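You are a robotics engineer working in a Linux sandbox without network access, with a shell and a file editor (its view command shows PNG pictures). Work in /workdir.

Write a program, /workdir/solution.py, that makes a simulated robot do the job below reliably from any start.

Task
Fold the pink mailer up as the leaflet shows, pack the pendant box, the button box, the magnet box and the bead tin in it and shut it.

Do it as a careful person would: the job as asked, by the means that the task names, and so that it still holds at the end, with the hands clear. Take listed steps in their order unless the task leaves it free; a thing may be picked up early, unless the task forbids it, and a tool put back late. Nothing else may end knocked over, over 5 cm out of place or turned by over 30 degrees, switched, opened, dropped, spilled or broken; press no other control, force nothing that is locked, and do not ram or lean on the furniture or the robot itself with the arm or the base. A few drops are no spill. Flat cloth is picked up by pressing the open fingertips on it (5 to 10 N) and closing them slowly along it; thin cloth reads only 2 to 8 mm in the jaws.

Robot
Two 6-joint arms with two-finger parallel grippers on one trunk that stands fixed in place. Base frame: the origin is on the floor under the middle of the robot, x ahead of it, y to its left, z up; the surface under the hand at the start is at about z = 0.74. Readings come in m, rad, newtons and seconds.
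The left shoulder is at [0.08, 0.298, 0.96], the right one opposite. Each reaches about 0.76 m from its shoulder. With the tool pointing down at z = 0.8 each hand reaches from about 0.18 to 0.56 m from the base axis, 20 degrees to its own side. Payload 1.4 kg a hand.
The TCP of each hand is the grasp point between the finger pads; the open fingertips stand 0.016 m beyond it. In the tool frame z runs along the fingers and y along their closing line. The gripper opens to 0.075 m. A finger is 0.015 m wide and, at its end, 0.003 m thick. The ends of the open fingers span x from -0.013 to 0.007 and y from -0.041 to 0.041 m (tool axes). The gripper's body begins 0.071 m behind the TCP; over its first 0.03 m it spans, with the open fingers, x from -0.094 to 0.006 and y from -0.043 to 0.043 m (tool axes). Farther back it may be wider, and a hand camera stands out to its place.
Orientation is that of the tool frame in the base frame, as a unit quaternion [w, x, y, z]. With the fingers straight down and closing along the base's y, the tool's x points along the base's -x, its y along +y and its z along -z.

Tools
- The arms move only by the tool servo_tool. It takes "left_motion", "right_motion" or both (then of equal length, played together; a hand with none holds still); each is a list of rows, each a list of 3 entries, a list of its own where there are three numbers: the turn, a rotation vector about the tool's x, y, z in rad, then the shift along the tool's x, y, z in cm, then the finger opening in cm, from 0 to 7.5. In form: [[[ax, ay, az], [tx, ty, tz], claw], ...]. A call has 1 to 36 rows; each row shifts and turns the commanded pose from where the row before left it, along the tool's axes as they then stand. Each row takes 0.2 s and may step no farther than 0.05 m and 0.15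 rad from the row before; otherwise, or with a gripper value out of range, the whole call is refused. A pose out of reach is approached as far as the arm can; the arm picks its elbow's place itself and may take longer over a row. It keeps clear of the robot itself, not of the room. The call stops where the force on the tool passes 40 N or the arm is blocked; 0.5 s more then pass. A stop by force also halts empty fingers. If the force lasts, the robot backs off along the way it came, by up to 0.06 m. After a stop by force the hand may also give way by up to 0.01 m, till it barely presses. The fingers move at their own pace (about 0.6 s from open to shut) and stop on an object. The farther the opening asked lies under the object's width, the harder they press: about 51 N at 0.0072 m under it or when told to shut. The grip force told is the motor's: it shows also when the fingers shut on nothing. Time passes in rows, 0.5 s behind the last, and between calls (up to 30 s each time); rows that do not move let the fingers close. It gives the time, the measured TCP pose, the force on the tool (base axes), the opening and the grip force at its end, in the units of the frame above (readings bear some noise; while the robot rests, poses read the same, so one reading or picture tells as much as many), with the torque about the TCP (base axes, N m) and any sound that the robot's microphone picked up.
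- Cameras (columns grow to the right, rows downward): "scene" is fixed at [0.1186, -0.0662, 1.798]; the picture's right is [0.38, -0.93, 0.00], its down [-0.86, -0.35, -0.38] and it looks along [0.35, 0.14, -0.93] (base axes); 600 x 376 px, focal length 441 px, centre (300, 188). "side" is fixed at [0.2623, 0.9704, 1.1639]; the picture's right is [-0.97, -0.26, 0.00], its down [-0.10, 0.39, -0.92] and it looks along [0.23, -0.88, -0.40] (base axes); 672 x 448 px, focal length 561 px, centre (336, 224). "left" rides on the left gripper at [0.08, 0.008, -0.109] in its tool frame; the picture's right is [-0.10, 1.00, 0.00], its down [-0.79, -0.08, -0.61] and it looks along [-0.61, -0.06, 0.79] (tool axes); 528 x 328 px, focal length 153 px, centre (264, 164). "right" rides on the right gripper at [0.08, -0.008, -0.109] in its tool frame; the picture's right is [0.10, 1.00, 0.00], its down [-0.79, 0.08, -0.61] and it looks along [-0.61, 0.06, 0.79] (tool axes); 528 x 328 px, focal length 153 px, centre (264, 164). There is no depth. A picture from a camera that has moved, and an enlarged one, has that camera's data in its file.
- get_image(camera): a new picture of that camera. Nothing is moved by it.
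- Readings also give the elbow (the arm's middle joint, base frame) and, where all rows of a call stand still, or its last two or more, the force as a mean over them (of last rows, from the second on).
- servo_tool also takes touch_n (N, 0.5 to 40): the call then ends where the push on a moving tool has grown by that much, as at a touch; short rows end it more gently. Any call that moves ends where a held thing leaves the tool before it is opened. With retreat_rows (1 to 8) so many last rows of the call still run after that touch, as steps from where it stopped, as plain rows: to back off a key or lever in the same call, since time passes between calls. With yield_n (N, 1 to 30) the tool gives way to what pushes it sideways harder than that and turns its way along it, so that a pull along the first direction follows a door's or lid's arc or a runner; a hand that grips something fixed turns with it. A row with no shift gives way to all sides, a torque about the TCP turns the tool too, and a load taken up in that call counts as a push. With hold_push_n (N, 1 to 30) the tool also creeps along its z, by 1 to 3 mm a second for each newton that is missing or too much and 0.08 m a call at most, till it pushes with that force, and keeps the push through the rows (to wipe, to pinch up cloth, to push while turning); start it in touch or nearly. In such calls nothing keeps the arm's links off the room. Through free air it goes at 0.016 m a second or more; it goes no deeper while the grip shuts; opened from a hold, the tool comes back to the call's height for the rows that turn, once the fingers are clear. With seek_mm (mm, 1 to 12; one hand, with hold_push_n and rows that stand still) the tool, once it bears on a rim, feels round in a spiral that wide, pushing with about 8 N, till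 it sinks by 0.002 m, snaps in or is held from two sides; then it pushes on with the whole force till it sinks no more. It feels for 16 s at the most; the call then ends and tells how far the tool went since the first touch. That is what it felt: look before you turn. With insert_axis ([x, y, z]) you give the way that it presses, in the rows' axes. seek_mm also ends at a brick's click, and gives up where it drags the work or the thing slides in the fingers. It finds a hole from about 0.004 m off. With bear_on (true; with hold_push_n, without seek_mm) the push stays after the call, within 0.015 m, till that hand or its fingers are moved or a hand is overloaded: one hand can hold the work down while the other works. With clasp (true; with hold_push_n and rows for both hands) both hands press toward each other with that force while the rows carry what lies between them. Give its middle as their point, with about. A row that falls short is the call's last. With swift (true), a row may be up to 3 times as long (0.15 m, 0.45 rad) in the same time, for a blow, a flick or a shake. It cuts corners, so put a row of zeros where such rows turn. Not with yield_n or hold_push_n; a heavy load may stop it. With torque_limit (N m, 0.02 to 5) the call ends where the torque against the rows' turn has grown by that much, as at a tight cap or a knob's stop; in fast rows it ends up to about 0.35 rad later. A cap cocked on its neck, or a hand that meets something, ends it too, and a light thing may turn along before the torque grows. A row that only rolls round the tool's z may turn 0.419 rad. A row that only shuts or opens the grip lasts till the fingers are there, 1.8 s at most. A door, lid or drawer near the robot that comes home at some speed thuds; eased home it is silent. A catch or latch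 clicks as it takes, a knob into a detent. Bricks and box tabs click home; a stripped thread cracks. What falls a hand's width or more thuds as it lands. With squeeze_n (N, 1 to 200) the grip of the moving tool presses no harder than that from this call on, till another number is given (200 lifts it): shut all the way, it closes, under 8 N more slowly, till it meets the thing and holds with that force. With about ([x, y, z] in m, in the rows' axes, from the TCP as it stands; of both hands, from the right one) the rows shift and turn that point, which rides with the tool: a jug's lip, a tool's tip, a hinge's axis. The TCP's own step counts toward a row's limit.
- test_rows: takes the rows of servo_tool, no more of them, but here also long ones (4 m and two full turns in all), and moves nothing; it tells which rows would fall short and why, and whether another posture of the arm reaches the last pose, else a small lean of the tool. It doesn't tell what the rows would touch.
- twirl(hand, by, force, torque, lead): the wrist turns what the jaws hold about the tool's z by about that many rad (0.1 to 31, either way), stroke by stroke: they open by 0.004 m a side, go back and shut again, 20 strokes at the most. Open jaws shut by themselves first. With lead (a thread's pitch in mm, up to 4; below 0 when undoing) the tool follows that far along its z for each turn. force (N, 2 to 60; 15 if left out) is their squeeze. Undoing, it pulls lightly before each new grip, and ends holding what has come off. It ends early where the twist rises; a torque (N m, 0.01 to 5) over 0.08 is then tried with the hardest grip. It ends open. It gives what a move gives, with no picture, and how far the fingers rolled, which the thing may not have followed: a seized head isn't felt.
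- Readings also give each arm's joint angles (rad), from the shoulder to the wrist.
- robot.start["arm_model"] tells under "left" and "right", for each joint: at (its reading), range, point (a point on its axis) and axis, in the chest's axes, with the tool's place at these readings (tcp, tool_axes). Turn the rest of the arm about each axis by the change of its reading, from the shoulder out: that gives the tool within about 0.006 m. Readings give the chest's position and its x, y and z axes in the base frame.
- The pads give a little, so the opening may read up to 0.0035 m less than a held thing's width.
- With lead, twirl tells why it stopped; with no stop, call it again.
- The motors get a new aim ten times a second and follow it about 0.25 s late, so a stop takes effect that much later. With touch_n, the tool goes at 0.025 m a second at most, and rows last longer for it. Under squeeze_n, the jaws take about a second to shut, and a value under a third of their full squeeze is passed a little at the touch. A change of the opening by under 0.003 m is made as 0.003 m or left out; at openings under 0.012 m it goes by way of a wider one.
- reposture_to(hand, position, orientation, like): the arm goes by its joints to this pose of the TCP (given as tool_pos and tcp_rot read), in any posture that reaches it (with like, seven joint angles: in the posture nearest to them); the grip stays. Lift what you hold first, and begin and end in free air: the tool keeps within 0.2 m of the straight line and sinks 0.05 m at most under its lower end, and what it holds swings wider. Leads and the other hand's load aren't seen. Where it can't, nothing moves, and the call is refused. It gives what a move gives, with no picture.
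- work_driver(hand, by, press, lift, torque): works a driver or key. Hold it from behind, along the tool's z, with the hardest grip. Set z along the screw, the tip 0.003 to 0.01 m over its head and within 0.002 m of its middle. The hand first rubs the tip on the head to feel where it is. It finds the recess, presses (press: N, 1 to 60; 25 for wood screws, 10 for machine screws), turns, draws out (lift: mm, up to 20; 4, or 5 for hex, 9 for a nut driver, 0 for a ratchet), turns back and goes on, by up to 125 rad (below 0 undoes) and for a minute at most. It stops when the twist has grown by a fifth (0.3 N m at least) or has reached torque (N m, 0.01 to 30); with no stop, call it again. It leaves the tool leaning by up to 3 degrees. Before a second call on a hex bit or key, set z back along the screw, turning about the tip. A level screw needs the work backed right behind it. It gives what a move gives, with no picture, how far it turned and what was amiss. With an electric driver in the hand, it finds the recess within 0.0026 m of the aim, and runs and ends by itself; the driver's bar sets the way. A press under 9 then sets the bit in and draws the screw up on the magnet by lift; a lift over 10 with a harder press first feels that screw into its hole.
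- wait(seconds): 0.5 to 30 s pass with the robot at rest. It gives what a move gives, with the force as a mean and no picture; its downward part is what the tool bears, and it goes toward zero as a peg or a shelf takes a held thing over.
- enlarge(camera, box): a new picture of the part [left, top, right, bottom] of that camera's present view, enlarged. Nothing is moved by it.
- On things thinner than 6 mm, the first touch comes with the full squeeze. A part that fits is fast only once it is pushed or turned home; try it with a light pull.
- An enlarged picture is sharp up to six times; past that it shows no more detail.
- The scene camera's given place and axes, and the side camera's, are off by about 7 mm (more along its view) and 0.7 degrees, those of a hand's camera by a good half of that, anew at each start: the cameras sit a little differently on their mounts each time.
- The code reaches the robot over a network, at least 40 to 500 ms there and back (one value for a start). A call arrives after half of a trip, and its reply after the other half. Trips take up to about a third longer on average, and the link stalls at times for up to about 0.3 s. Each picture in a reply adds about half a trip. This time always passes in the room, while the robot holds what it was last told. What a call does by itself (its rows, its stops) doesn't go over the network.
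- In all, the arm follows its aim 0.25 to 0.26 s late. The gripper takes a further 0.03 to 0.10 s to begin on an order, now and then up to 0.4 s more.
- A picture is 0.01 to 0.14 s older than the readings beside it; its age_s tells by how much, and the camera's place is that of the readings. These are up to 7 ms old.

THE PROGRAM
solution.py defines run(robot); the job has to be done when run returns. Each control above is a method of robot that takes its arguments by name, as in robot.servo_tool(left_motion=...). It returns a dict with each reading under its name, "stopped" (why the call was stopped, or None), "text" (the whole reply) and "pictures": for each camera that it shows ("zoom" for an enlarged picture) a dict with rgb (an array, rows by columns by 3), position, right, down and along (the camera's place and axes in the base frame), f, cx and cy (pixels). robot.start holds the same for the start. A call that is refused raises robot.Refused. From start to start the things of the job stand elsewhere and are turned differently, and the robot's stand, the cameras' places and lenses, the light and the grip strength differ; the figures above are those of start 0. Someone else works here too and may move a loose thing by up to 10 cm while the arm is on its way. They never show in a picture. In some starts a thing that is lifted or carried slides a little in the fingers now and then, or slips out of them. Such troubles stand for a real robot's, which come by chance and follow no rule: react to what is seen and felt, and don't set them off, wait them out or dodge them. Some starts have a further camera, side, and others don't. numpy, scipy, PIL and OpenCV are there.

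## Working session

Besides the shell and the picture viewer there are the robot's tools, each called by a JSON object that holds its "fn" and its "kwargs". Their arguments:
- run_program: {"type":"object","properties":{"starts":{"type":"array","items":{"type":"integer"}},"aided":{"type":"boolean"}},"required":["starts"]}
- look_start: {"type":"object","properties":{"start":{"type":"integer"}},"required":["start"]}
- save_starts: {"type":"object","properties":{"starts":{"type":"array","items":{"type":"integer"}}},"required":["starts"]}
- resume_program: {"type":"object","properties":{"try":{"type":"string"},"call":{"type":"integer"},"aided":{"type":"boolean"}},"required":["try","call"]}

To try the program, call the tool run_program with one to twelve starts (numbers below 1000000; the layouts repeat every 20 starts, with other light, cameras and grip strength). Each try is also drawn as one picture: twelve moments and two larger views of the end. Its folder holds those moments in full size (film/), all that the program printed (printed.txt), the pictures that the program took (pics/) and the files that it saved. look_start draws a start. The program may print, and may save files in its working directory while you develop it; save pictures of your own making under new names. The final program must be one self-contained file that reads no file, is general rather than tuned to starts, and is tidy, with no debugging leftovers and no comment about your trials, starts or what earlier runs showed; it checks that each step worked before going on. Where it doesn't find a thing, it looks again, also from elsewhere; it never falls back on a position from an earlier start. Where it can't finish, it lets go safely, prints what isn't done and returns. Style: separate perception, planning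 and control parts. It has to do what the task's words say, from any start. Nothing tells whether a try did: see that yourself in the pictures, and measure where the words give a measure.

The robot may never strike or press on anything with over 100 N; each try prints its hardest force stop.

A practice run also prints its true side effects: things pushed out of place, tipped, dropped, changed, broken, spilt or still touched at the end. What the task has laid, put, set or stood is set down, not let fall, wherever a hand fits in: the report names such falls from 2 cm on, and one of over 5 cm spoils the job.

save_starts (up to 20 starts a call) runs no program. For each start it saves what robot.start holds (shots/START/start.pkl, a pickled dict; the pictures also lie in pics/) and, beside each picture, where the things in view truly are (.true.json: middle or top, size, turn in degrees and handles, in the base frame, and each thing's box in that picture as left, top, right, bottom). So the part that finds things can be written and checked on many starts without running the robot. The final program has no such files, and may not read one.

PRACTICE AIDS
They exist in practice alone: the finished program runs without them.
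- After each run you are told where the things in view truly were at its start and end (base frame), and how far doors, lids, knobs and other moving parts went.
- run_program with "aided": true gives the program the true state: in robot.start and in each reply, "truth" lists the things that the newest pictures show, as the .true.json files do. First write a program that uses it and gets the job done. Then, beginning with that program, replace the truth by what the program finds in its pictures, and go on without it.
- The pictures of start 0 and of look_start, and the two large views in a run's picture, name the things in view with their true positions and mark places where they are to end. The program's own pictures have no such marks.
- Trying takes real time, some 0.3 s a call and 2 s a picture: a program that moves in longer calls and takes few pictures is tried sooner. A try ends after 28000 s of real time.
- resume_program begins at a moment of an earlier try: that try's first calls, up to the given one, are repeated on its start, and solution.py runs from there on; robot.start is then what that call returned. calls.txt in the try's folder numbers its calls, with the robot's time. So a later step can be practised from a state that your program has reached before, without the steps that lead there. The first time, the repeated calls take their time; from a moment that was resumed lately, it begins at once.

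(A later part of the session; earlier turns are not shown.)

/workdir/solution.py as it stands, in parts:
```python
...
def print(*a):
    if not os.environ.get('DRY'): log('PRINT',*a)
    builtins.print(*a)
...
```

```bash
cd /workdir && cat src/60_fold.py
```

```text
BACK_PLACE, FRONT_PLACE = 345.0, 445.0  # how far ahead the blank lies while that wall is raised


class Folding(Packing):
    """Steps 1 to 5 of the leaflet."""

    def crease_side(self, hand, goal=95.0, push=8.0, w=50.0):
        """Lifts the flat inner wall by the friction of one finger's pad against its edge, and so creases its fold."""
        arms, s, radius, edge = self.arms, SIDE[hand], 77.5, INNER_EDGE - 4
        finger, (y, forward) = -s, (22, 0) if hand == "left" else (-22, 16)
        if hand == "left":
            self.place_blank()
            self.pin("right", 20, 22, 16, 0, (-4, 0, -26))
        else:
            self.bring_to(FRONT_PLACE)
            self.pin("left", -15, -12, 18, 20, (4, 0, -26))

        def at(out, up, inward=0.0, upward=0.0, lean=12.0):
            pose = self.box.tool((s * out, y, up), (-s * tan(lean), tan(forward), -1), FRONTWARD, w, finger)
            return self.exerting(hand, pose, (-s * inward, 0, upward), finger)

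        arms.go(hand, at(INNER_EDGE + 10, 100), at(INNER_EDGE + 10, 10))
        arms.go(hand, at(INNER_EDGE + 9, 0), at(INNER_EDGE + 9, 0, 0, -7), speed=50)
        table = self.box.local(arms.tip(hand, finger))[2]
        say(self, "table %.1f" % table, (hand, finger))
        arms.go(hand, at(INNER_EDGE + 7, table, 2, -2), at(edge, table, 3, -3), at(edge, table, push, -4), speed=50)
        say(self, "edge", (hand, finger))

        def lifted(a):
            """From 40 degrees on, the finger may slip down behind the wall."""
            along, across = np.interp(a, (0, 15, 35, 45, 60, 95), (push, 14, 14, 8, 3, 0)), 1.8 * min(1, a / 20)
            r = np.interp(a, (38, 55, 95), (radius, 73, 70))
            return at(edge - radius + r * cos(a) + np.interp(a, (40, 95), (0, 7)), table + r * sin(a),
                      along * cos(a) + across * sin(a), across * cos(a) - along * sin(a), np.interp(a, (0, 25, 36, 55, 95), (12, 2, 2, 20, 24)))

        arms.go(hand, at(edge, table, push, -2), *[lifted(a) for a in (2, 5, 10, 20, 30)], speed=70)
        say(self, "lift 30", (hand, finger))
        for a in (42, 52, 62):
            arms.go(hand, lifted(a - 5), lifted(a), speed=60)
            say(self, "lift %d" % a, (hand, finger))
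        arms.go(hand, *[lifted(a) for a in np.linspace(70, goal, 4)], speed=80)
        arms.wait(2)
        say(self, "creased", (hand, finger))
        arms.go(hand, at(225, 70, lean=24), at(245, 85, lean=22), at(255, 130, lean=20))
        self.lift_off(OTHER[hand])
        self.box.folds[hand + " inner"] = 38

    def carry(self, x):
        """Moves the blank by the left hand's hold on its inner wall."""
        self.box = in_place(self.box, x)
        self.arms.go("left", on_handle(self.box), speed=100)
        self.arms.settle("left", on_handle(self.box), rounds=1)
        say(self, "carried", "left")

    def bring_to(self, x):
        if not is_near(self.box, in_place(self.box, x), 20, 6):
            self.grip("left", on_handle(self.box))
            self.carry(x)
            self.let_go("left")
            self.look()

    def crease_wall(self, wall):
        self.grip("left", on_handle(self.box))
        self.carry(FRONT_PLACE if wall == "front" else self.first_place().origin[0])
        self.crease_by_ear(wall, 66)
        if wall == "back":
            self.carry(BACK_PLACE)
        self.let_go("left")

    def crease_by_ear(self, wall, goal, bend=45.0, slope=17.0):
        """The left hand lifts the blank, so that the right one can pinch an ear and turn the wall up by it."""
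        arms, box = self.arms, self.box
        ready = offset(box, on_ear(box, wall, 0, bend, 50, 6), (6, 0, 0))
        aside = offset(box, ready, (50, 0, 8))
        arms.move({"left": [on_handle(box), on_handle(box, 0, slope)], "right": [shifted(aside, 110 * UP), shifted(aside, 60 * UP)]})
        tipped(self, slope)
        arms.go("right", aside, ready, speed=100)
        say(self, "astride", "left", "right")
        moving(self, wall)
        tipped(self, 0)
        arms.move({"left": [on_handle(box)], "right": [on_ear(box, wall, 0, bend, 50, 2)]}, speed=120)
        self.busy.add("right")
        arms.go("right", *[on_ear(box, wall, 0, bend, w, 2) for w in (40, 30, 20, 10)], on_ear(box, wall, 0, bend), squeeze_n=FULL_SQUEEZE)
        arms.wait(0.5)
        self.check_grip("right")
        say(self, "ear held", "left", "right")
        arms.go("right", *[shifted(on_ear(box, wall, a, bend), -UP) for a in np.linspace(0, goal, 9)[1:]], speed=100)
        arms.wait(3)
        say(self, wall + " creased", "left", "right")
        rest = (goal - 15) * 0.62
        arms.go("right", on_ear(box, wall, rest + 15, bend), on_ear(box, wall, rest + 4, bend - 12), speed=100)
        self.let_go("right", depth=38)
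        box.folds.update({wall: rest - 3, f"right {wall} ear": 0.7 * (bend - 15)})
        moving(self)

    def overfold(self, wall, pose_at, goal, force):
        """The right hand presses a wall down toward the base, and stays till the fold has taken a set."""
        arms, side = self.arms, 1 if wall == "back" else -1
        arms.go("right", self.exerting("right", pose_at(141), force / 2 * vec(0, -0.5 * side, -1)),
                self.exerting("right", pose_at(goal), force * vec(0, -0.3 * side, -1)), speed=40)
        for _ in range(5):
            high = height_over_wall(self.box, wall, goal, arms.tip("right")) - 4.5
            say(self, "high %.0f" % high, "right")
            if abs(high) > 1.2:
                arms.shift("right", -np.clip(1.3 * high, -6, 6) * UP, speed=40)
            else:
                arms.wait(1)
        arms.wait(2)
        say(self, "dwelt", "right", "left")

    def lean_lid(self, hand, goal, way):
        """Turns the upright back wall to an angle by a wing of its lid: forward (way 1) or back (way -1)."""
        arms, box, s = self.arms, self.box, SIDE[hand]
        ready = against_wing(box, hand, box.folds["back"] - 10 * way, way)
        arms.go(hand, offset(box, ready, (s * 60, 0, 10)), ready)
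        moving(self, "back")
        arms.go(hand, against_wing(box, hand, goal, way), speed=60)
        say(self, "leant", hand)
        arms.go(hand, ready, offset(box, ready, (s * 60, 0, 10)))
        box.folds["back"] = min(goal, 91)
        moving(self)

    def raise_back(self):
        self.bring_to(BACK_PLACE)
        arms, box, start = self.arms, self.box, self.box.folds["back"]

        def at(a):
            return behind_back_wall(box, a)

        self.pin("left", -145, 0, 28)
        under = at(start - 8)
        arms.go("right", offset(box, under, (150, -60, 50)), offset(box, under, (120, 0, 0)), under)
        moving(self, "back")
        angles = [start + 5] + [a for a in (45, 60, 70, 80, 90, 100, 110, 118, 125, 132) if a > start + 10]
        arms.go("right", *[self.exerting("right", at(a), np.interp(a, (100, 132), (1.3, 4)) * vec(0, -sin(a), cos(a))) for a in angles], speed=120)
        say(self, "back 132", "right")
        self.overfold("back", at, 155, 12)
        arms.go("right", *[at(a) for a in (132, 125, 118, 105, 90, 75)], offset(box, at(75), (170, 0, 0)))
        box.folds.update({"back": 91, "left back ear": -22, "right back ear": -22})
        moving(self)
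        self.lift_off("left")

    def tilt_back(self):
        """Leans the lid back, out of the wrists' way."""
        self.pin("left", -145, 0, 28)
        self.lean_lid("right", 81, -1)
        self.lift_off("left")

    def raise_front(self):
        self.bring_to(FRONT_PLACE)
        arms, box, start = self.arms, self.box, self.box.folds["front"]

        def at(a):
            return before_front_wall(box, a)

        self.pin("left", -145, 0, 28)
        arms.go("right", offset(box, at(start), (0, -10, 100)), offset(box, at(start), (0, -18, 25)), offset(box, at(start), (0, -14, 0)))
        moving(self, "front")
        angles = [start] + [a for a in (45, 58, 70, 80, 90, 105, 120, 132) if a > start + 5]
        arms.go("right", *[self.exerting("right", at(a), 4 * vec(0, sin(a), cos(a))) for a in angles], speed=80)
        say(self, "front 132", "right")
        self.overfold("front", at, 153, 10)
        arms.go("right", *[at(a) for a in (130, 110, 90, 75)], offset(box, at(75), (0, -10, 80)))
        box.folds.update({"front": 87, "left front ear": -12, "right front ear": -8})
        moving(self)
        self.lift_off("left")

    def push_round(self, hand, pose_at, start, goal, dwell):
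        """Takes a fingertip along an arc against a fold, harder if it lags, and stays at its end while the fold takes a set."""
        arms, force = self.arms, 2.0
        angles = np.linspace(start, goal, 2 + int(abs(goal - start) / 26))

        def along(a):
            return unit(fingertip(pose_at(a + 1)) - fingertip(pose_at(a)))

        self.track()
        for first, last in zip(angles, angles[1:]):
            arms.go(hand, *[loaded(hand, pose_at(a), force * along(a)) for a in ((first + last) / 2, last)], speed=70)
            self.track()
            force = np.clip(force + 0.15 * (fingertip(pose_at(last)) - arms.tip(hand)) @ along(last), 1, 6)
            say(self, "pushed to %d f%.1f" % (last, force), hand)
        arms.settle(hand, pose_at(goal))
        arms.wait(dwell)
        say(self, "dwelt", hand, OTHER[hand])

    def start_back_ear(self, hand, goal=105.0):
        self.hold(OTHER[hand])
        arms, box, s = self.arms, self.box, SIDE[hand]
        start = box.folds[hand + " back ear"] - 8
        behind = under_wing(box, hand, start, 22)
        arms.go(hand, offset(box, behind, (s * 65, 0, 100)), offset(box, behind, (s * 60, 0, 20)), behind)
        moving(self, hand + " back ear")
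        self.push_round(hand, lambda a: under_wing(box, hand, a), start, goal, 2)
        clear = under_wing(box, hand, 45, 12)
        arms.go(hand, under_wing(box, hand, 75), clear, offset(box, clear, (s * 45, 0, 25)), offset(box, clear, (s * 60, -20, 80)))
        box.folds[hand + " back ear"] = 56
        moving(self)

    def fold_ear(self, hand, wall):
        self.hold(OTHER[hand])
        arms, box, ear = self.arms, self.box, f"{hand} {wall} ear"
        start = box.folds[ear]
        goal = (167 if wall == "back" else 150) + (4 if start > 72 else 0)
        ready = outside_ear(box, hand, wall, min(start, 80), 13)
        arms.go(hand, offset(box, backed(ready, 80), (0, 0, 30)), backed(ready, 70), ready)
        moving(self, ear)
        self.push_round(hand, lambda a: outside_ear(box, hand, wall, a), start, goal, 4)
        clear = outside_ear(box, hand, wall, 85, 10)
        arms.go(hand, *[outside_ear(box, hand, wall, a) for a in (130, 110, 95)], clear, backed(clear, 80), speed=120)
        box.folds[ear] = 93
        moving(self)

    def right_back_wall(self, hand):
        self.hold(OTHER[hand])
        self.lean_lid(hand, 88, 1)

    def crease_outer(self, hand, goal=78.0):
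        """Turns the outer wall up by the creased inner one."""
        self.hold(OTHER[hand])
        arms, box, s = self.arms, self.box, SIDE[hand]
        fold = box.folds[hand + " top"] + box.folds[hand + " inner"]
        self.grip(hand, on_inner(box, hand, box.folds[hand + " outer"], max(fold, 30)))
        moving(self, hand + " outer")
        angles = np.linspace(0, goal, 8)[1:]
        self.against_hold(hand, [on_inner(box, hand, a, 34 - a / 6) for a in angles], [1.5 * vec(-s * sin(a), 0, cos(a)) for a in angles], speed=120)
        arms.wait(3)
        say(self, "outer creased", hand, OTHER[hand])
        self.against_hold(hand, [on_inner(box, hand, a, 34 - a / 6) for a in (66, 55, 44)], (0, 0, 0), speed=120)
        self.let_go(hand, depth=35)
        say(self, "let go", hand)
        box.folds.update(with_side(box, hand, 37, 32).folds)
        moving(self)

    def roll_side(self, hand):
        """Raises the outer wall, turns the inner one over the ears, and squeezes the two together."""
        arms, box, s = self.arms, self.box, SIDE[hand]
        ready = offset(box, scooping(box, hand, 42), (s * 100, 0, 0))
        arms.go(hand, offset(box, ready, (0, 0, 60)), ready)
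        moving(self, hand + " outer")
        self.against_hold(hand, [scooping(box, hand, 42)], (-s * 1.5, 0, 0), -s, speed=100)
        say(self, "scoop", (hand, -s), OTHER[hand])
        self.against_hold(hand, [scooping(box, hand, a) for a in (52, 62, 72, 81, 90)], [(-s * f, 0, 0) for f in (2, 2.5, 3, 3.5, 4)], -s, speed=70)
        say(self, "scooped", (hand, -s), OTHER[hand])
        self.track()
        self.against_hold(hand, [squeezing(box, hand, fold) for fold in (95, 105, 120, 135, 150, 160)], (-s * 3, 0, 0), -s, speed=70)
        self.track()
        self.against_hold(hand, [over_side_wall(box, hand, w, z) for w, z in ((26, 27), (16, 24))], (-s * 1, 0, 0), speed=60)
        self.track()
        say(self, "rolled", hand, OTHER[hand])
        moving(self)

    def lock_side(self, hand):
        """Squeezes the rolled wall lightly, which brings its tab over the slot, and presses it down with the palm."""
        self.hold(OTHER[hand])
        arms, box = self.arms, self.box

        def pressing(force, roll, w=0.0):
            return loaded(hand, over_side_wall(box, hand, w, 9, roll), -force * UP, point=PALM)

        arms.heard = ""
        if box.folds[hand + " outer"] < 80:
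            self.roll_side(hand)
        else:
            arms.go(hand, backed(over_side_wall(box, hand, 50, 30), 80), over_side_wall(box, hand, 50, 30))
        self.busy.add(hand)
        for squeeze, roll in ((5, 2), (8, 3), (3, 5)):
            arms.go(hand, over_side_wall(box, hand, 16, 18, roll), speed=40)
            arms.go(hand, over_side_wall(box, hand, 0, 18, roll), squeeze_n=squeeze, may_stop=True)
            arms.wait(0.5)
            say(self, "closed", hand, OTHER[hand])
            for force in (2, 8, 14, 19, 23):
                stopped = arms.go(hand, pressing(force, roll), speed=40, may_stop=True)
                say(self, "press %s" % force, hand)
                if stopped or "click" in arms.heard:
                    break
            if "click" in arms.heard:
                arms.go(hand, pressing(force, 0, 12), pressing(22, 0, 12), speed=40, may_stop=True)
                arms.wait(3)
                say(self, "pressed home", hand)
            arms.go(hand, pressing(0, 0), over_side_wall(box, hand, 16, 13), speed=80, squeeze_n=FULL_SQUEEZE)
            arms.go(hand, over_side_wall(box, hand, 16, 22), speed=40)
            say(self, "eased", hand)
            if "click" in arms.heard:
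                box.folds.update({name: 90.0 for name in side_panels(hand)})
                self.locked += side_panels(hand)
                return
        raise Failure("the tab of the %s wall did not click home" % hand)

    def raise_walls(self):
        """The front and back walls. The inner walls are creased first, since the hands hold the blank by them."""
        self.achieve("left inner", 25, 20, self.crease_side, "left")
        self.achieve("back", 20, 18, self.crease_wall, "back")
        self.achieve("back", 87, 80, self.raise_back)
        if self.box.folds["back"] > 85:
            self.attempt(self.tilt_back)
            self.look("back")
        self.achieve("front", 20, 18, self.crease_wall, "front")
        self.achieve("right inner", 25, 20, self.crease_side, "right")
        self.achieve("front", 80, 76, self.raise_front)

    def fold_ears(self, hand):
        self.achieve(hand + " back ear", 35, 30, self.start_back_ear, hand)
        self.achieve(hand + " back ear", 88, 75, self.fold_ear, hand, "back")
        self.achieve(hand + " front ear", 84, 75, self.fold_ear, hand, "front")

    def build_side(self, hand):
        for _ in range(3):
            self.achieve(hand + " outer", 28, 24, self.crease_outer, hand)
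            if not self.locked:
                self.achieve("back", 85, 78, self.right_back_wall, hand)
            if self.attempt(self.lock_side, hand):
                self.let_go(hand, depth=55)
                self.look()
                return
            self.box.folds.update({hand + " outer": 51, hand + " top": 38, hand + " inner": 71})
            self.look(hand + " outer", hand + " inner")
        raise Failure("could not lock the %s wall" % hand)
```

```bash
cd /workdir && cat src/70_close.py src/35_plan.py src/30_eyes.py
```

```text
class Closing(Folding):
    """Steps 6 and 7 of the leaflet."""

    def hold_tuck(self, hand):
        """Holds the lid by its tuck flap, with the other hand free."""
        if hand not in self.busy:
            self.grip(hand, on_tuck(self.box, hand), 50, 45)
        if OTHER[hand] in self.busy:
            self.let_go(OTHER[hand])

    def fold_wing(self, hand, goal=163.0):
        """Sweeps a wing round with one finger, by opening and shutting the hand, while the other finger backs the lid."""
        self.hold_tuck(OTHER[hand])
        arms, box = self.arms, self.box
        start = box.folds[hand + " wing"]
        ready = round_wing(box, hand, start, 14)
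        arms.go(hand, offset(box, backed(ready, 65), (0, -40, 0)), backed(ready, 45), ready)
        moving(self, hand + " wing")
        for angles in (np.linspace(start, 90, 7), np.linspace(105, goal, 5)):
            arms.go(hand, *[round_wing(box, hand, a) for a in angles], speed=50)
            say(self, "wing %d" % angles[-1], (hand, SIDE[hand]), OTHER[hand])
        arms.wait(4)
        say(self, "dwelt", hand)
        clear = round_wing(box, hand, 80)
        arms.go(hand, *[round_wing(box, hand, a) for a in (145, 125, 105)], clear, backed(clear, 60), speed=100)
        box.folds[hand + " wing"] = 98
        moving(self)

    def press_rim(self, hand, force=14):
        if hand in self.busy:
            return
        self.busy.add(hand)
        pose = on_rim(self.box, hand)
        self.arms.go(hand, shifted(backed(pose, 70), 20 * UP), shifted(pose, 10 * UP))
        self.arms.settle(hand, shifted(pose, 10 * UP))
        self.arms.go(hand, pose, loaded(hand, pose, -force * UP), speed=50)
        say(self, "rim", hand)

    def fold_tuck(self, hand, goal=101.0):
        if hand not in self.busy:
            self.grip(hand, on_tuck(self.box, hand), 50, 45)
        self.press_rim(OTHER[hand])
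        arms, box = self.arms, self.box
        now = box.folds["lid"], box.folds["tuck"]
        moving(self, "back")
        arms.go(hand, *[on_tuck(with_lid(box, *folds), hand) for folds in np.linspace(now, (-20, goal), 8)[1:]], speed=100)
        arms.wait(4)
        say(self, "tuck", hand, OTHER[hand])
        arms.go(hand, *[on_tuck(with_lid(box, *folds), hand) for folds in ((-12, 80), (-5, 62))], speed=100)
        self.let_go(hand, depth=45)
        box.folds.update({"lid": -3, "tuck": 57})
        moving(self)

    def shut_lid(self, hand):
        """Squeezes the tuck toward the lid till its tip has passed behind the front wall, then presses the lid down."""
        self.press_rim(OTHER[hand])
        arms, box = self.arms, self.box
        ready = over_ridge(box, hand, 8, 12)
        arms.go(hand, offset(box, backed(ready, 40), (0, -10, 15)), ready)
        moving(self, "back")
        states = [(box.folds["lid"], box.folds["tuck"], 8), (2, 85, 2), (10, 107, -2), (36, 109, 15), (59, 108, 30)]
        for first, last in zip(states, states[1:]):
            arms.go(hand, *[over_ridge(with_lid(box, lid, tuck), hand, tilt) for lid, tuck, tilt in np.linspace(first, last, 4)[1:]], speed=60)
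            say(self, "ridge %s" % (last,), (hand, SIDE[hand]), OTHER[hand])

        def pressing(lid, tilt, w, force):
            return self.exerting(hand, on_lid(with_lid(box, lid, 90), hand, tilt, w), force * vec(0, -cos(lid), -sin(lid)), -SIDE[hand])

        for state in ((62, 27, 56, 2), (66, 20, 65, 3), (70, 12, 74, 3), (77, 4, 74, 4), (84, -2, 74, 4), (90, -8, 74, 4), (90, -8, 74, 8)):
            arms.go(hand, pressing(*state), speed=50)
            say(self, "down %s" % (state,), (hand, -SIDE[hand]))
        arms.wait(4)
        say(self, "pressed", (hand, -SIDE[hand]))
        box.folds.update({"lid": 90, "tuck": 90})
        self.lift_off(*HANDS, height=70)

    def bend_flaps(self):
        self.look()
        self.achieve("right wing", 86, 78, self.fold_wing, "right")
        self.achieve("left wing", 86, 78, self.fold_wing, "left")
        self.achieve("tuck", 45, 35, self.fold_tuck, "right")

    def shut(self):
        self.achieve("lid", 85, 82, self.shut_lid, "right")


# ----------------------------------------------------------------------------
# Planning: where a hand has to be, for a mailer in a given state. Places and
# directions are written in the mailer's frame.
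# ----------------------------------------------------------------------------

FRONTWARD = (0, -1, 0)


def offset(box, pose, by, w=None):
    return shifted(pose, box.direction(by), w)


def backed(pose, distance, w=None):
    """The pose drawn back along the fingers."""
    return shifted(pose, -distance * pose.R[:, 2], w)


def at_rest(box, hand):
    """Beside the mailer, where the hand's camera sees all of it."""
    return over_table(hand, max(box.origin[0] - 60, 320), 280, 185, 20, 15, 10)._replace(w=0.0)


def in_place(box, x):
    """The mailer square in front of the robot, with its lid away."""
    return Mailer((x, 0, TABLE), -90, box.folds)


def is_near(box, goal, shift, swing):
    return np.linalg.norm(box.origin - goal.origin) < shift and abs(wrap(box.yaw - goal.yaw)) < swing


def pinning(box, hand, x, y, lean, forward):
    """Shut fingers on the flat card, leaning toward the hand's own side."""
    return box.tool((x, y, BOARD), (-SIDE[hand] * tan(lean), tan(forward), -1), FRONTWARD)


def on_handle(box, w=0.0, slope=0.0):
    """The left hand astride the creased inner wall, with the blank raised by slope about its right end."""
    raised = box.folded({"left inner": max(box.folds["left inner"], 30)})
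    pose = raised.tool((-216, 24, BOARD / 2), (1, 0, 0), FRONTWARD, w, panel="left inner")
    return moved(nudge(np.r_[0, 0, 0, box.direction((0, slope, 0))], box.world((INNER_EDGE, 0, 0))), pose)


def on_ear(box, wall, angle, bend, w=0.0, lower=None):
    """The right hand astride an ear that is bent against its wall. lower: the gap to the finger beneath."""
    side, skew, y = (1, 15, 88) if wall == "back" else (-1, 28, 98)
    ear = f"right {wall} ear"
    tip = (101, side * y, BOARD / 2 + (0 if lower is None else w / 2 - lower))
    return box.folded({wall: angle, ear: bend}).tool(tip, (-cos(skew), -side * sin(skew), 0), FRONTWARD, w, panel=ear)


def behind_back_wall(box, a):
    """The right hand's shut fingers behind the lid, and from 130 degrees on behind the wall itself."""
    r = np.interp(a, (100, 118, 132), (198, 150, 66))
    gap = max(4.5, 27 * cos(a) + 6 * sin(a))
    tip = (np.interp(a, (70, 100), (30, -10)), FRONT + r * cos(a) + gap * sin(a), max(BOARD / 2 + r * sin(a) - gap * cos(a), 10))
    return box.tool(tip, (np.interp(a, (100, 135), (-1, -0.6)), np.interp(a, (90, 125, 145), (0.25, -0.35, -0.25)), -0.7), FRONTWARD)


def height_over_wall(box, wall, a, point):
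    """How far a point lies outside the middle of a wall that is folded by a."""
    return BOARD / 2 - apply(np.linalg.inv(box.folded({wall: a}).panel_frames()[wall]), point)[2]


def against_wing(box, hand, a, way):
    """Shut fingers against a flat wing, with the back wall at a: behind it (way 1) or in front of it (way -1)."""
    s, gap = SIDE[hand], 8 if way > 0 else -5
    return box.tool((s * 112, FRONT + 134 * cos(a) + gap * sin(a), 134 * sin(a) - gap * cos(a)), (-s, 0.15, -0.6), -UP)


def before_front_wall(box, a, tilt=30.0):
    """The right hand's shut fingers against the front wall: its edge rides up their flank, then their tip pushes."""
    if a < 90 - tilt:
        y, z = -FRONT - WALL * cos(a) + 22 * sin(tilt) - 8 * cos(tilt), WALL * sin(a) - 22 * cos(tilt) - 8 * sin(tilt)
    else:
        r = np.interp(a, (70, 100), (56, 65))
        y, z = -FRONT - r * cos(a) - 4.5 * sin(a), BOARD / 2 + r * sin(a) - 4.5 * cos(a)
    return box.tool((-45, y, max(z, 8)), (-0.25, tan(tilt), -1), (1, 0, 0))


def on_front_wall(box, hand, w=0.0, a=88.0, x=62.0, lean=30.0):
    """A hand astride the upright front wall."""
    s = SIDE[hand]
    return box.folded({"front": a}).tool((s * x, -RIM + 34, BOARD / 2), (-s * sin(lean), cos(lean), 0), (s, 0, 0), w, panel="front")


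def ear_point(box, hand, wall, a, gap, height):
    """A point just outside an ear that is folded by a, in the mailer's frame."""
    ear = f"{hand} {wall} ear"
    flat = (SIDE[hand] * (EAR_FOLD + 35), (FRONT + height) * (1 if wall == "back" else -1), BOARD / 2 - gap)
    return box.local(apply(box.folded({ear: a}).panel_frames()[ear], flat))


def under_wing(box, hand, a, gap=6.0):
    """Shut fingers that come in from the side, below the lid's wing, to start a back ear."""
    s, swing = SIDE[hand], np.interp(a, (0, 50, 100), (0, 12, 35))
    return box.tool(ear_point(box, hand, "back", a, gap, 14), (-s * cos(swing), sin(swing), -tan(45)), (-s * sin(swing), -cos(swing), 0))


def outside_ear(box, hand, wall, a, gap=0.0):
    """Shut fingers that come from above and push an ear round."""
    s = SIDE[hand]
    forward = 24 if wall == "back" else np.interp(a, (0, 140), (14, -4))
    tip = ear_point(box, hand, wall, a, gap + np.interp(a, (0, 90, 150), (5, 7, 5)), 13 if wall == "back" else 18)
    return box.tool(tip, (-s * tan(38), tan(forward), -1), (s, 0, 0))


def with_side(box, hand, outer, fold):
    """The mailer with an outer wall raised, and the two folds above it bent by fold in all."""
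    top = np.interp(fold, (35, 100, 180), (0, 25, 90))
    return box.folded({hand + " outer": outer, hand + " top": top, hand + " inner": fold - top})


def on_inner(box, hand, outer, fold, w=0.0):
    """A hand astride the free edge of an inner wall."""
    s = SIDE[hand]
    return with_side(box, hand, outer, fold).tool((s * 216, -12, BOARD / 2), (-s, 0.36, 0), FRONTWARD, w, panel=hand + " inner")


def scooping(box, hand, outer):
    """An open hand with one fingertip on the outer wall. The other finger turns the inner wall over."""
    s = SIDE[hand]
    lean, forward, w, y = (np.interp(outer, (45, 90), values) for values in ((58, 27), (10, 27), (62, 67), (-10, 4)))
    tip = (s * (SIDE_FOLD + 56 * cos(outer) + 3 * sin(outer)), y, BOARD / 2 + 56 * sin(outer) - 3 * cos(outer))
    return box.tool(tip, (-s * tan(lean), tan(forward) / cos(lean), -1), FRONTWARD, w, -s)


def squeezing(box, hand, fold):
    """One finger on the upright outer wall, the other on the inner wall as that comes down."""
    s, lean = SIDE[hand], np.interp(fold, (90, 110, 180), (25, 22, 0))
    flat = (s * (INNER_FOLD + 54), 9, -np.interp(fold, (90, 160), (2.5, 0)))
    tip = box.local(apply(with_side(box, hand, 90, fold).panel_frames()[hand + " inner"], flat))
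    return box.tool(tip, (-s * tan(lean), tan(29), -1), FRONTWARD, (SIDE_FOLD + 2 - s * tip[0]) / cos(lean), s)


def on_side_wall(box, hand, w=0.0, y=-8.0, forward=26.0, z=38.0):
    """A hand astride a finished side wall."""
    return box.tool((SIDE[hand] * EAR_FOLD, y, z), (0, tan(forward), -1), FRONTWARD, w)


def over_side_wall(box, hand, w, z, roll=0.0):
    """A hand astride a rolled side wall, leaning so that its palm can bear on the top. roll turns the fingertips outward."""
    s = SIDE[hand]
    return moved(nudge(np.r_[0, 0, 0, box.direction((0, -s * roll, 0))], box.world((s * EAR_FOLD, 0, 81))), on_side_wall(box, hand, w, 13, 32, z))


def on_tuck(box, hand, w=0.0):
    """A hand astride a corner of the tuck flap."""
    s, lean = SIDE[hand], max(72 - box.folds["back"] - box.folds["lid"] - box.folds["tuck"], 0)
    tip, pointing, camera = (s * 40, TUCK_FOLD + 42, BOARD / 2), (-s * cos(20), -sin(20) * cos(lean), -sin(20) * sin(lean)), (0, -cos(lean), -sin(lean))
    return box.tool(tip, pointing, camera, w, panel="tuck")


def round_wing(box, hand, a, behind=0.0):
    """One finger behind the lid, the other on a wing that is folded by a."""
    s, reach, gap = SIDE[hand], 46, np.interp(a, (0, 90, 160), (4.5, 2.5, 1.5))
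    out, ahead = reach * cos(a) + gap * sin(a), BOARD / 2 + reach * sin(a) - gap * cos(a)
    return box.tool((s * (WING_FOLD + out), 184, ahead - behind), (-s, -0.45, 0), (0, -1, 0), max(ahead + 1, 0), s, panel="lid")


def on_rim(box, hand):
    """Shut fingers on top of a side wall, clear of the lid and its wings."""
    s = SIDE[hand]
    return box.tool((s * 78.5, -18, 81), (-s * tan(33), tan(15), -1), FRONTWARD)


def over_ridge(box, hand, tilt, gap=0.0):
    """One finger on the tuck flap and the other behind the lid."""
    s, frames = SIDE[hand], box.panel_frames()
    front = box.local(apply(frames["tuck"], (s * 25, TUCK_FOLD + 46, -1 - gap)))
    to_lid = np.linalg.inv(frames["lid"]) @ box.frame()
    w = -(apply(to_lid, front)[2] + 1 + gap) / (to_lid[2, :3] @ vec(0, cos(tilt), sin(tilt)))
    return box.tool(front, (-s * tan(32), sin(tilt), -cos(tilt)), (s, 0, 0), np.clip(w, 40, 74), s)


def on_lid(box, hand, tilt, w, back=34.0):
    """The rear finger on the lid, this far from the tuck's fold."""
    s = SIDE[hand]
    tip = box.local(apply(box.panel_frames()["lid"], (s * 25, TUCK_FOLD - back, -1)))
    return box.tool(tip, (-s * tan(32), sin(tilt), -cos(tilt)), (s, 0, 0), w, -s)


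def with_lid(box, lid, tuck):
    return box.folded({"back": 89, "lid": lid, "tuck": tuck})


# ---- the things to pack. These places are in the base frame.

LEAN = 26.0  # with which the wedge of the fingers fits between the front wall and the lid
HOVER = 50.0
LOOKOUTS = ((230, 500, 200, 0, 0, 30), (260, 110, 150, 25, 0, 70), (420, 460, 170, 0, 10, 0))


def over_table(hand, x, y, z, lean, forward, roll):
    """An open hand, y to its own side and z over the table, that leans to that side and has its camera rolled to it."""
    s = SIDE[hand]
    return Pose(vec(x, -s * y, TABLE + z), axes((tan(forward), s * tan(lean), -1), (-cos(roll), -s * sin(roll), 0)), 75.0)


def on_item(xy, heading, lean, z=TABLE + 3.5, w=75.0):
    """A hand that points down and toward the heading, with its fingertips either side of an item."""
    ahead = vec(cos(heading), sin(heading), 0)
    R = axes(ahead * sin(lean) - UP * cos(lean), -ahead)
    return Pose(vec(*xy, z) - R @ FINGERTIP, R, w)


def bearing(hand, xy):
    return np.degrees(np.arctan2(*(xy - shoulder(hand)[:2])[::-1]))


def touches(box, hand, pose, margin=8.0):
    """Whether a hand that comes down to this pose would meet the mailer's raised panels."""
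    edges = outline_points(box.panel_frames())
    edges = edges[edges[:, 2] > TABLE + 10]
    points = (np.concatenate([edges - z * UP for z in range(0, 100, 20)]) - pose.p) @ pose.R
    hulls = [ConvexHull(piece).equations for piece in gripper_solids(hand, pose.w)]
    return any(((points @ hull[:, :3].T + hull[:, 3]).max(1) < margin).any() for hull in hulls)


def grasps(hand, item, others, leans):
    """The ways to take an item, as heading, lean and width, the handiest first."""
    outward, ways = bearing(hand, item.xy), []
    for k in range(12 if item.name == "bead tin" else 4):
        heading = wrap(outward + 30 * k if item.name == "bead tin" else item.yaw + 90 * k)
        width = ITEMS[item.name][1 - k % 2]
        for lean in leans:
            pose = on_item(item.xy, heading, lean)
            leeway = min(joints_for(hand, shifted(pose, z * UP))[1] for z in (0, HOVER))
            gap = min([np.linalg.norm(fingertip(pose, finger)[:2] - other.xy) for finger in (1, -1) for other in others] + [50])
            if leeway > 3:
                cost = abs(wrap(heading - outward)) / 45 + (width - 44) / 16 + abs(lean - LEAN) / 15 + max(13 - leeway, 0) / 5 + (50 - gap) / 4
                ways.append((cost, heading, lean, width))
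    return [way[1:] for way in sorted(ways)]


def into_box(box, hand, level, depth):
    """The way of a hand from beside the mailer to just over the stack. Its fingertips are depth above the item's underside."""
    s, top = SIDE[hand], BOARD + level * ITEM_HEIGHT
    places = ((s * 175, -25, 28), (s * 150, -25, WALL + 26), (0, -20, WALL + 26), (0, 0, WALL + 20), (0, 0, max(top + 10, 30)))
    return [on_item(box.world(place)[:2], box.yaw + 90, LEAN, TABLE + place[2] + depth, 0) for place in places]


def slide_stages(start, goal, count):
    """The flat blank on its way, turning about its hub."""
    stages = []
    for share in np.linspace(0, 1, count):
        yaw = start.yaw + share * wrap(goal.yaw - start.yaw)
        hub = start.world(HUB) + share * (goal.world(HUB) - start.world(HUB))
        stages.append(Mailer(hub - turn(yaw * UP) @ HUB, yaw, start.folds))
    return stages


def next_stroke(box, goal):
    """As far toward the goal as the hands can turn the blank at one go."""
    swing = wrap(goal.yaw - box.yaw)
    yaw = box.yaw + swing / np.ceil(abs(swing) / 50 + 1e-6)
    return Mailer(goal.world(HUB) - turn(yaw * UP) @ HUB, yaw, box.folds)


def finger_spot(hand, stages, edge):
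    """The point of the blank by which a hand best drags it through these stages."""
    grid = np.stack(np.meshgrid(np.arange(-230, 231, 10.0), np.arange(-120, 291, 10.0)), -1).reshape(-1, 2)
    spots = vec(*[(*p, BOARD) for p in grid if any(cv2.pointPolygonTest(panel.outline.astype(np.float32), tuple(p), True) > 11 for panel in PANELS.values())])
    places = np.array([stage.world(spots) for stage in stages])
    ideal = np.array([(min(stage.world(HUB)[0], 400), stage.world(HUB)[1] - 150 * SIDE[hand]) for stage in stages])
    awkward = np.linalg.norm(places[..., :2] - ideal[:, None], axis=-1) + 4 * np.maximum(max(edge + 30, 280) - places[..., 0], 0)
    return spots[awkward.max(0).argmin()]


def clearance(table, box, goal):
    """For each cell of the map, its distance from where the mailer passes or the hands work on it."""
    used = (np.abs(table.y) < 315).astype(np.uint8)
    for _ in range(4):
        for stage in slide_stages(box, next_stroke(box, goal), 12):
            for corners in stage.corners():
                cv2.fillPoly(used, [np.transpose(table.cells(corners[:, :2])[::-1]).astype(np.int32)], 1)
        box = stage
    return ndimage.distance_transform_edt(used == 0) * table.cell


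def parking_spot(table, clear, hand, others):
    """A bare place at the hand's side, out of the mailer's way."""
    def distance(xy):
        return np.linalg.norm(table.places - xy, axis=-1)

    bare = table.shown & ~table.taken | np.any([distance(spot) < 50 for spot in table.spots], 0)
    room = np.min([ndimage.distance_transform_edt(bare) * table.cell - 50, clear - 60] + [distance(other.xy) - 105 for other in others], 0)
    return table.places[np.unravel_index((distance((440, -380 * SIDE[hand])) + 10 * np.maximum(-room, 0)).argmin(), room.shape)]


class Eyes:
    """Takes the pictures, learns the errors of the cameras and the arms, and follows the mailer."""

    def __init__(self, arms):
        self.arms, self.errors = arms, arms.errors
        start = arms.robot.start["pictures"]
        self.errors["scene"] = np.zeros(6)
        self.doubt = np.diag(vec(5, 5, 8, 0.5, 0.5, 0.5, *[7, 7, 4, 0.6, 1, 1, 1.8, 1.8, 2] * 2) ** 2)
        self.whole = {"scene": View(start["scene"])}
        for hand in HANDS:
            self.whole[hand] = View(start[hand], hand, arms.as_read(hand))
            self.errors[hand + " mount"] = fit_mount([self.whole[hand]])

    def prepare(self, picture, name):
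        """A view with its camera set right and the arms hidden."""
        view = View(picture, name, self.arms.as_read(name) if name in HANDS else None)
        view.camera = view.placed(self.errors)
        for hand in HANDS:
            solids = arm_solids(hand, self.arms.pose(hand))
            view.hidden |= view.silhouette(solids[8:16], 3) if hand == name else view.silhouette(solids, 10)
        return view

    def take(self, name):
        return self.prepare(self.arms.call("get_image", camera=name)["pictures"][name], name)

    def close_up(self, points, margin=30, name="scene"):
        """An enlarged view of these points."""
        whole = self.whole[name]
        height, width = whole.hidden.shape
        camera = whole.placed(self.errors)
        if name in HANDS:
            now = self.arms.pose(name)
            camera = rigid(now.R, now.p) @ np.linalg.inv(rigid(whole.pose.R, whole.pose.p)) @ whole.given
        pixels = whole.project(np.concatenate([points + margin * vec(x, y, 0) for x in (-1, 1) for y in (-1, 1)]), camera)
        low = np.clip(pixels.min(0), 0, (width - 20, height - 20))
        high = np.clip(pixels.max(0), low + 20, (width, height))
        return self.prepare(self.arms.call("enlarge", camera=name, box=np.r_[low, high].astype(int).tolist())["pictures"]["zoom"], name)

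    def views(self, box, hands):
        return [self.close_up(outline_points(box.panel_frames()), 30, name) for name in ("scene", *hands)]

    def find_flat(self, box=None):
        """The flat blank, or None. Each sight of it also tells more about the errors."""
        for guess in (box, None) if box else (None,):
            guess = guess or search_mailer(self.take("scene"), Mailer((400, 0, TABLE), 0), 500, 180)
            views = self.views(guess, ()) + [self.take(hand) for hand in HANDS]
            fit = Fit(guess, views, self.errors, {"x": 25, "y": 25, "yaw": 5}, self.doubt).refine((30, 20, 14, 10, 6, 4, 2.5, 2.5))
            seen(self, fit)
            if fit.score() > 0.5:
                self.errors.update({name: fit.errors[name] for name in ("scene",) + HANDS})
                self.doubt = fit.covariance[:len(self.doubt), :len(self.doubt)]
                return fit.box
        return None

    def follow(self, box, doubtful, fixed, hands):
        """The mailer as the scene camera and these hands now show it, or None."""
        for moved_off in (False, True):
            guess = search_mailer(self.take("scene"), box, 160, 60) if moved_off else box
            fit = fit_folds(self.views(guess, hands), self.errors, guess, doubtful, fixed)
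            seen(self, fit, guess, doubtful, fixed)
            if fit.score() > 0.45:
                return fit.box.folded({"base": 0.0})
        return None

    def identify(self, names, near, reach=20, camera="scene", z=TABLE + ITEM_HEIGHT):
        """Which of these items lies within reach of a place, or None."""
        view = self.close_up(vec(*near, z)[None], reach + 50, camera)
        fits = [fit_item(view, name, near, reach, z) for name in names]
        seen_item(self, view, fits)
        best = max(fits, key=lambda item: item.score)
        return best if best.score > (0.8 if camera == "scene" else 0.65) else None

    def scan_table(self, box, wanted):
        """A map of the table, and the items found on it. wanted: their names, each with the place to look at first."""
        view = self.take("scene")
        table, items = TableMap(view, box), {}
        for spot in sorted(table.spots, key=lambda spot: min(np.linalg.norm(spot - place) for place in wanted.values())):
            near = view.on_plane(view.project(vec(*spot, TABLE)), TABLE + ITEM_HEIGHT)[:2]
            item = table.front < near[0] < 830 and self.identify(ITEMS, near, 16)
            if item and (item.name not in items or item.score > items[item.name].score):
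                items[item.name] = item
            if all(name in items and items[name].score > 0.95 for name in wanted):
                break
        return table, items
```

```bash
cd /workdir && cat dev/sum.sh dev/seg.sh dev/ed.py; grep -n -E "^\s*(say|seen|seen_item|tipped|moving|log|snap)\(" src/*.py | wc -l; grep -n -E "(say|seen|seen_item|tipped|moving|log|snap)\(" src/*.py | grep -v -E ":\s*(say|seen|seen_item|tipped|moving|log|snap)\("
```

```text
#!/bin/bash
# sum.sh [run] : steps tried, failures and the last sight of each start
cd /workdir/runs; n=${1:-$(ls | tail -1 | cut -d_ -f1)}
for d in $(ls -d ${n}_start* | sort -V); do echo "## $d $(grep "checkpoint" $d/log.txt | sed 's/== checkpoint //; s/ call.*//; s/^[a-z]*-//; s/creaseside/cs/; s/creasewall/cw/; s/raiseback/rb/; s/raisefront/rf/; s/startbackear/sbe/; s/foldear/fe/; s/rightbackwall/rbw/; s/creaseouter/co/; s/lockside/lk/; s/foldwing/fw/; s/foldtuck/ft/; s/shutlid/sl/; s/tiltback/tb/' | grep -v "^cal\|^clear\|^walls\|ears$\|side$\|^flaps\|^shut$" | tr '\n' ' ')"
grep "FAILURE\|PRINT\|leant on\|force on\|blocked\|heard: [^c]" $d/log.txt | sed 's/hand out of reach, approached as far as the arm can/OOR/' | cut -c1-200 | head -8; grep " see " $d/log.txt | tail -1 | cut -c1-150; done
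#!/bin/bash
# seg.sh run start from to : the log between two call numbers
awk -v a=$3 -v b=$4 '{n=-1; if(match($0,/^[0-9]+ /)) n=$1+0; else if($1=="see"||$1=="item") n=$2+0; else if($2=="checkpoint") n=$5+0; else if(match($1,/^\[[0-9]+\]/)) n=substr($1,2)+0; if(n>=0) c=n; if(c>=a&&c<=b) print}' /workdir/runs/$1_start$2/log.txt | sed 's/== checkpoint [a-z]*-/== /; s/ call [0-9]* t[0-9]*//; s/hand out of reach, approached as far as the arm can/OOR/; s/; the commanded pose is now the measured one//' | cut -c1-${5:-180}
def sub(path, old, new):
    path='/workdir/src/'+path if '/' not in path else path
    s=open(path).read(); assert s.count(old)==1,(path,s.count(old),old); open(path,'w').write(s.replace(old,new))
def cut(path, a, b, new):
    path='/workdir/src/'+path if '/' not in path else path
    s=open(path).read(); i=s.index(a); j=s.index(b,i) if b else len(s); open(path,'w').write(s[:i]+new+s[j:])
69
src/20_vision.py:20:        self.colour = np.log(smooth + 20)
src/20_vision.py:300:    def seen(values, ahead=0):
src/20_vision.py:304:        normals = np.array([unit(t[::-1] * (-1, 1)) for t in seen(mount, 1) - seen(mount)])
src/20_vision.py:306:        profile = view.sample(light, seen(mount)[:, None] + offsets[:, None] * normals[:, None])
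src/20_vision.py:308:        found = seen(mount) + offsets[2:-2][rise.argmax(1), None] * normals
src/20_vision.py:310:        mount = optimize.least_squares(lambda m: np.r_[((seen(m) - found) * normals).sum(1) * strength / 0.5, m / (2, 2, 5, 0.3, 0.3, 0.3)],
```

```bash
cd /workdir && cat > dev/final.py <<'EOF'
"""Builds the clean solution.py from src/."""
import ast, glob, sys
src=''.join(open(f).read() for f in sorted(glob.glob('/workdir/src/[0-9]*.py')))
drop=set()
for node in ast.walk(ast.parse(src)):
    if isinstance(node,ast.Expr) and isinstance(node.value,ast.Call) and isinstance(node.value.func,ast.Name) and node.value.func.id in('say','seen','seen_item','tipped','moving','log','snap'):
        drop|=set(range(node.lineno,node.end_lineno+1))
out=''.join(l for i,l in enumerate(src.splitlines(True),1) if i not in drop)
ast.parse(out)
open(sys.argv[1] if len(sys.argv)>1 else '/workdir/solution.py','w').write(out)
print(len(out.splitlines()),'lines; longest',max(map(len,out.splitlines())))
EOF
python3 dev/final.py /tmp/final.py; python3 -m pyflakes /tmp/final.py 2>&1 | head; dev/sum.sh 061 | head -40
```

```text
1960 lines; longest 158
python3.13: No module named pyflakes
## 061_start0 cs52 cw93 rb114 tb131 cw141 cs160 cs177 cs194 
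FAILURE Failure('the right inner stays at 0 degrees') [('stages', 2125), ('raise_walls', 1853), ('achieve', 1276)]
   see 211 (441,2,-90.4) sc 0.54 miss [0.2 0.5] -0.0 RI=0/0
## 061_start1 cs85 cw124 rb146 tb163 cw173 cs193 rf210 sbe227 fe246 fe258 co273 rbw283 lk289 sbe313 fe334 fe347 co360 lk370 pack fw504 fw514 ft526 sl536 end 
   see 554 (414,-1,-89.3) sc 0.89 miss [-1.1 -0.5] -0.1 LID=91/92
## 061_start4 cs57 cw132 rb154 tb171 cw181 cs201 rf218 sbe235 fe253 fe266 co280 rbw290 lk296 sbe318 fe338 fe350 co365 lk375 pack fw512 fw522 ft534 sl545 end 
   see 563 (412,-3,-87.0) sc 0.92 miss [-1.4 -1.1] -0.0 LID=86/92
## 061_start5 cs67 cw107 rb129 tb146 cw156 cs176 rf193 sbe210 fe229 fe241 co256 rbw266 lk272 sbe295 fe315 fe326 co340 lk350 pack fw461 fw471 ft483 sl495 end 
   see 513 (419,-5,-92.0) sc 0.92 miss [-0.1  0.1] 0.4 LID=88/92 RW=90/94
## 061_start7 cs83 cw116 rb137 tb154 cw164 cs183 rf200 sbe217 fe236 fe247 co260 rbw270 lk276 sbe315 fe334 fe347 fe359 co374 lk384 pack fw511 fw521 ft533 sl544 end 
   see 562 (422,1,-90.1) sc 0.88 miss [ 0.3 -1. ] -0.2 LID=89/92
## 061_start8 cs76 cw108 rb130 tb147 cw157 cs177 rf194 sbe211 sbe231 fe243 fe255 co270 rbw280 lk286 sbe307 fe327 fe338 co351 lk365 pack fw495 fw505 ft517 sl529 end 
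   see 547 (416,0,-89.7) sc 0.91 miss [ 1.8 -0.9] 0.0 LID=88/92
```

```bash
cd /workdir && for s in 0 1 4 5 7 8; do echo "## $s"; grep -n -A12 "creaseside" runs/061_start$s/log.txt | grep -E "table|edge|lift|creased" | sed 's/^[0-9]*-//' | cut -c1-130; done
```

```text
## 0
164 t245 table -0.9 |r 251,-24,-1 lag 1,-6,-3 F -1,2,8 w50 | 
165 t246 edge |r 242,-21,-1 lag -26,-4,4 F 9,0,5 w51 | 
166 t248 lift 30 |r 184,-18,37 lag 0,-2,0 F 0,0,-1 w50 | 
167 t250 lift 42 |r 191,-21,50 lag 0,-3,0 F -1,2,-1 w50 | 
168 t250 lift 52 |r 194,-23,58 lag 0,-2,0 F 0,1,1 w50 | 
169 t251 lift 62 |r 190,-22,63 lag -1,-2,2 F -1,0,-1 w50 | 
171 t255 creased |r 156,-20,70 lag 0,-2,0 F 1,-1,0 w50 | 
181 t274 table -1.0 |r 250,-23,-1 lag 2,-7,-3 F 0,1,9 w50 | 
182 t276 edge |r 239,-23,-1 lag -23,-2,3 F 9,-2,9 w50 | 
183 t278 lift 30 |r 184,-18,37 lag 0,-2,1 F 0,0,0 w50 | 
184 t279 lift 42 |r 190,-22,50 lag 1,-2,0 F -1,2,0 w50 | 
185 t280 lift 52 |r 194,-23,57 lag 0,-2,1 F 0,-1,-1 w50 | 
186 t281 lift 62 |r 190,-22,62 lag -1,-1,1 F 0,0,-1 w50 | 
188 t285 creased |r 157,-20,70 lag -1,-2,0 F 0,0,0 w50 | 
198 t304 table -1.2 |r 252,-22,-1 lag 1,-8,-3 F 0,0,10 w50 | 
199 t305 edge |r 239,-24,-1 lag -24,-1,3 F 8,-1,7 w50 | 
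200 t307 lift 30 |r 184,-18,36 lag 0,-2,1 F 0,0,-2 w50 | 
201 t308 lift 42 |r 191,-21,49 lag 0,-3,1 F -1,-2,0 w50 | 
202 t309 lift 52 |r 194,-23,57 lag 0,-2,1 F -2,2,-1 w50 | 
203 t310 lift 62 |r 190,-22,62 lag -1,-1,2 F 0,0,0 w50 | 
205 t314 creased |r 157,-21,70 lag -1,-1,0 F 0,-2,1 w50 | 
## 1
111 t132 table -0.1 |l -250,21,0 lag -2,4,-3 F -1,1,11 w50 | 
112 t134 edge |l -238,20,0 lag 22,5,3 F -8,-1,9 w50 | 
197 t303 table 2.7 |r 249,-23,3 lag 3,-6,-7 F 2,-1,20 w49 | 
198 t305 edge |r 241,-23,4 lag -26,-2,3 F 10,-2,11 w50 | 
199 t307 lift 30 |r 226,-22,40 lag -41,2,5 F 12,-1,3 w51 | RI=15 RT=13
200 t308 lift 42 |r 211,-24,52 lag -19,0,4 F 3,3,0 w50 | RI=35
201 t310 lift 52 |r 199,-25,60 lag -5,0,2 F 1,3,0 w50 | RI=43 RO=2
202 t311 lift 62 |r 193,-25,65 lag -4,1,3 F 3,1,-1 w50 | RI=40 RO=9
204 t315 creased |r 161,-24,72 lag -5,3,2 F 2,-1,0 w50 | RI=70
## 4
205 t278 table -0.5 |r 251,-22,-1 lag 2,-7,-4 F 1,-1,12 w50 | 
206 t279 edge |r 236,-23,0 lag -20,-3,2 F 8,-2,8 w51 | 
207 t282 lift 30 |r 225,-21,37 lag -39,1,5 F 11,0,4 w52 | RI=16 RT=13
208 t283 lift 42 |r 213,-22,50 lag -21,-1,3 F 6,1,4 w51 | RI=33
209 t284 lift 52 |r 206,-23,55 lag -11,-2,4 F 4,0,2 w51 | RI=40
210 t285 lift 62 |r 195,-23,61 lag -5,0,4 F 2,-1,0 w50 | RO=8
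212 t289 creased |r 161,-23,69 lag -5,1,2 F 1,-1,1 w50 | RI=68 RT=16 RO=9
## 5
94 t106 table 0.9 |l -250,19,1 lag -2,6,-4 F -1,3,22 w50 | 
180 t271 table 1.2 |r 251,-18,1 lag 1,-12,-5 F 0,-2,17 w49 | 
181 t272 edge |r 242,-18,2 lag -28,-7,3 F 7,-1,10 w50 | 
182 t274 lift 30 |r 226,-18,39 lag -41,-2,5 F 12,0,4 w51 | RI=16 RT=13
183 t276 lift 42 |r 215,-19,51 lag -23,-5,4 F 7,2,3 w50 | RI=32
184 t277 lift 52 |r 202,-19,56 lag -8,-5,5 F 2,1,0 w50 | RI=40
185 t278 lift 62 |r 196,-20,62 lag -6,-4,4 F 0,1,0 w50 | RI=44 RO=3
187 t282 creased |r 162,-19,70 lag -6,-3,3 F 1,-1,0 w50 | RI=70 RT=15 RO=8
## 7
103 t121 table -0.5 |l -252,23,0 lag 0,2,-3 F -1,1,18 w50 | 
104 t123 edge |l -248,23,0 lag 31,3,4 F -11,2,13 w51 | 
105 t125 lift 30 |l -228,23,36 lag 40,8,5 F -11,-2,4 w51 | LI=14 LT=12
187 t282 table 3.5 |r 249,-22,4 lag 3,-7,-8 F 2,-1,20 w50 | 
188 t284 edge |r 236,-24,5 lag -21,-1,2 F 9,0,8 w51 | 
189 t286 lift 30 |r 226,-23,42 lag -40,3,5 F 11,1,2 w51 | RI=16 RT=13
190 t288 lift 42 |r 213,-24,54 lag -21,0,3 F 6,2,4 w51 | RI=32
191 t289 lift 52 |r 199,-25,61 lag -5,0,2 F 2,0,1 w50 | RI=35 RO=8
192 t290 lift 62 |r 194,-25,65 lag -5,1,3 F 2,0,1 w50 | RI=37
194 t294 creased |r 161,-24,74 lag -5,2,2 F 1,1,0 w50 | RI=64 RT=16 RO=12
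## 8
95 t129 table 0.3 |l -252,21,0 lag 1,4,-4 F -2,-1,14 w50 | 
96 t131 edge |l -244,21,1 lag 28,4,3 F -8,0,8 w50 | 
97 t133 lift 30 |l -227,22,36 lag 39,9,5 F -11,1,2 w50 | LI=14 LT=12
98 t134 lift 42 |l -221,22,48 lag 28,6,6 F -7,1,4 w50 | LI=23
181 t308 table 2.6 |r 254,-26,3 lag -2,-4,-7 F 1,-1,16 w50 | 
182 t310 edge |r 237,-26,3 lag -22,1,3 F 8,-2,9 w50 | 
183 t313 lift 30 |r 226,-26,40 lag -41,5,5 F 11,2,4 w51 | RI=16 RT=13
184 t314 lift 42 |r 214,-26,52 lag -22,2,4 F 6,1,5 w50 | RI=33
185 t315 lift 52 |r 202,-27,59 lag -8,2,3 F 1,1,0 w50 | RI=39 RO=4
186 t316 lift 62 |r 196,-26,65 lag -6,2,2 F 2,0,-1 w50 | RI=37 RO=10
188 t321 creased |r 162,-25,72 lag -6,3,2 F 2,-1,0 w50 |box 2,1,1 -0 t0 | RI=69
```

```bash
cd /workdir && python3 dev/final.py && python3 -m py_compile solution.py && echo ok
```

```text
1960 lines; longest 158
ok
```

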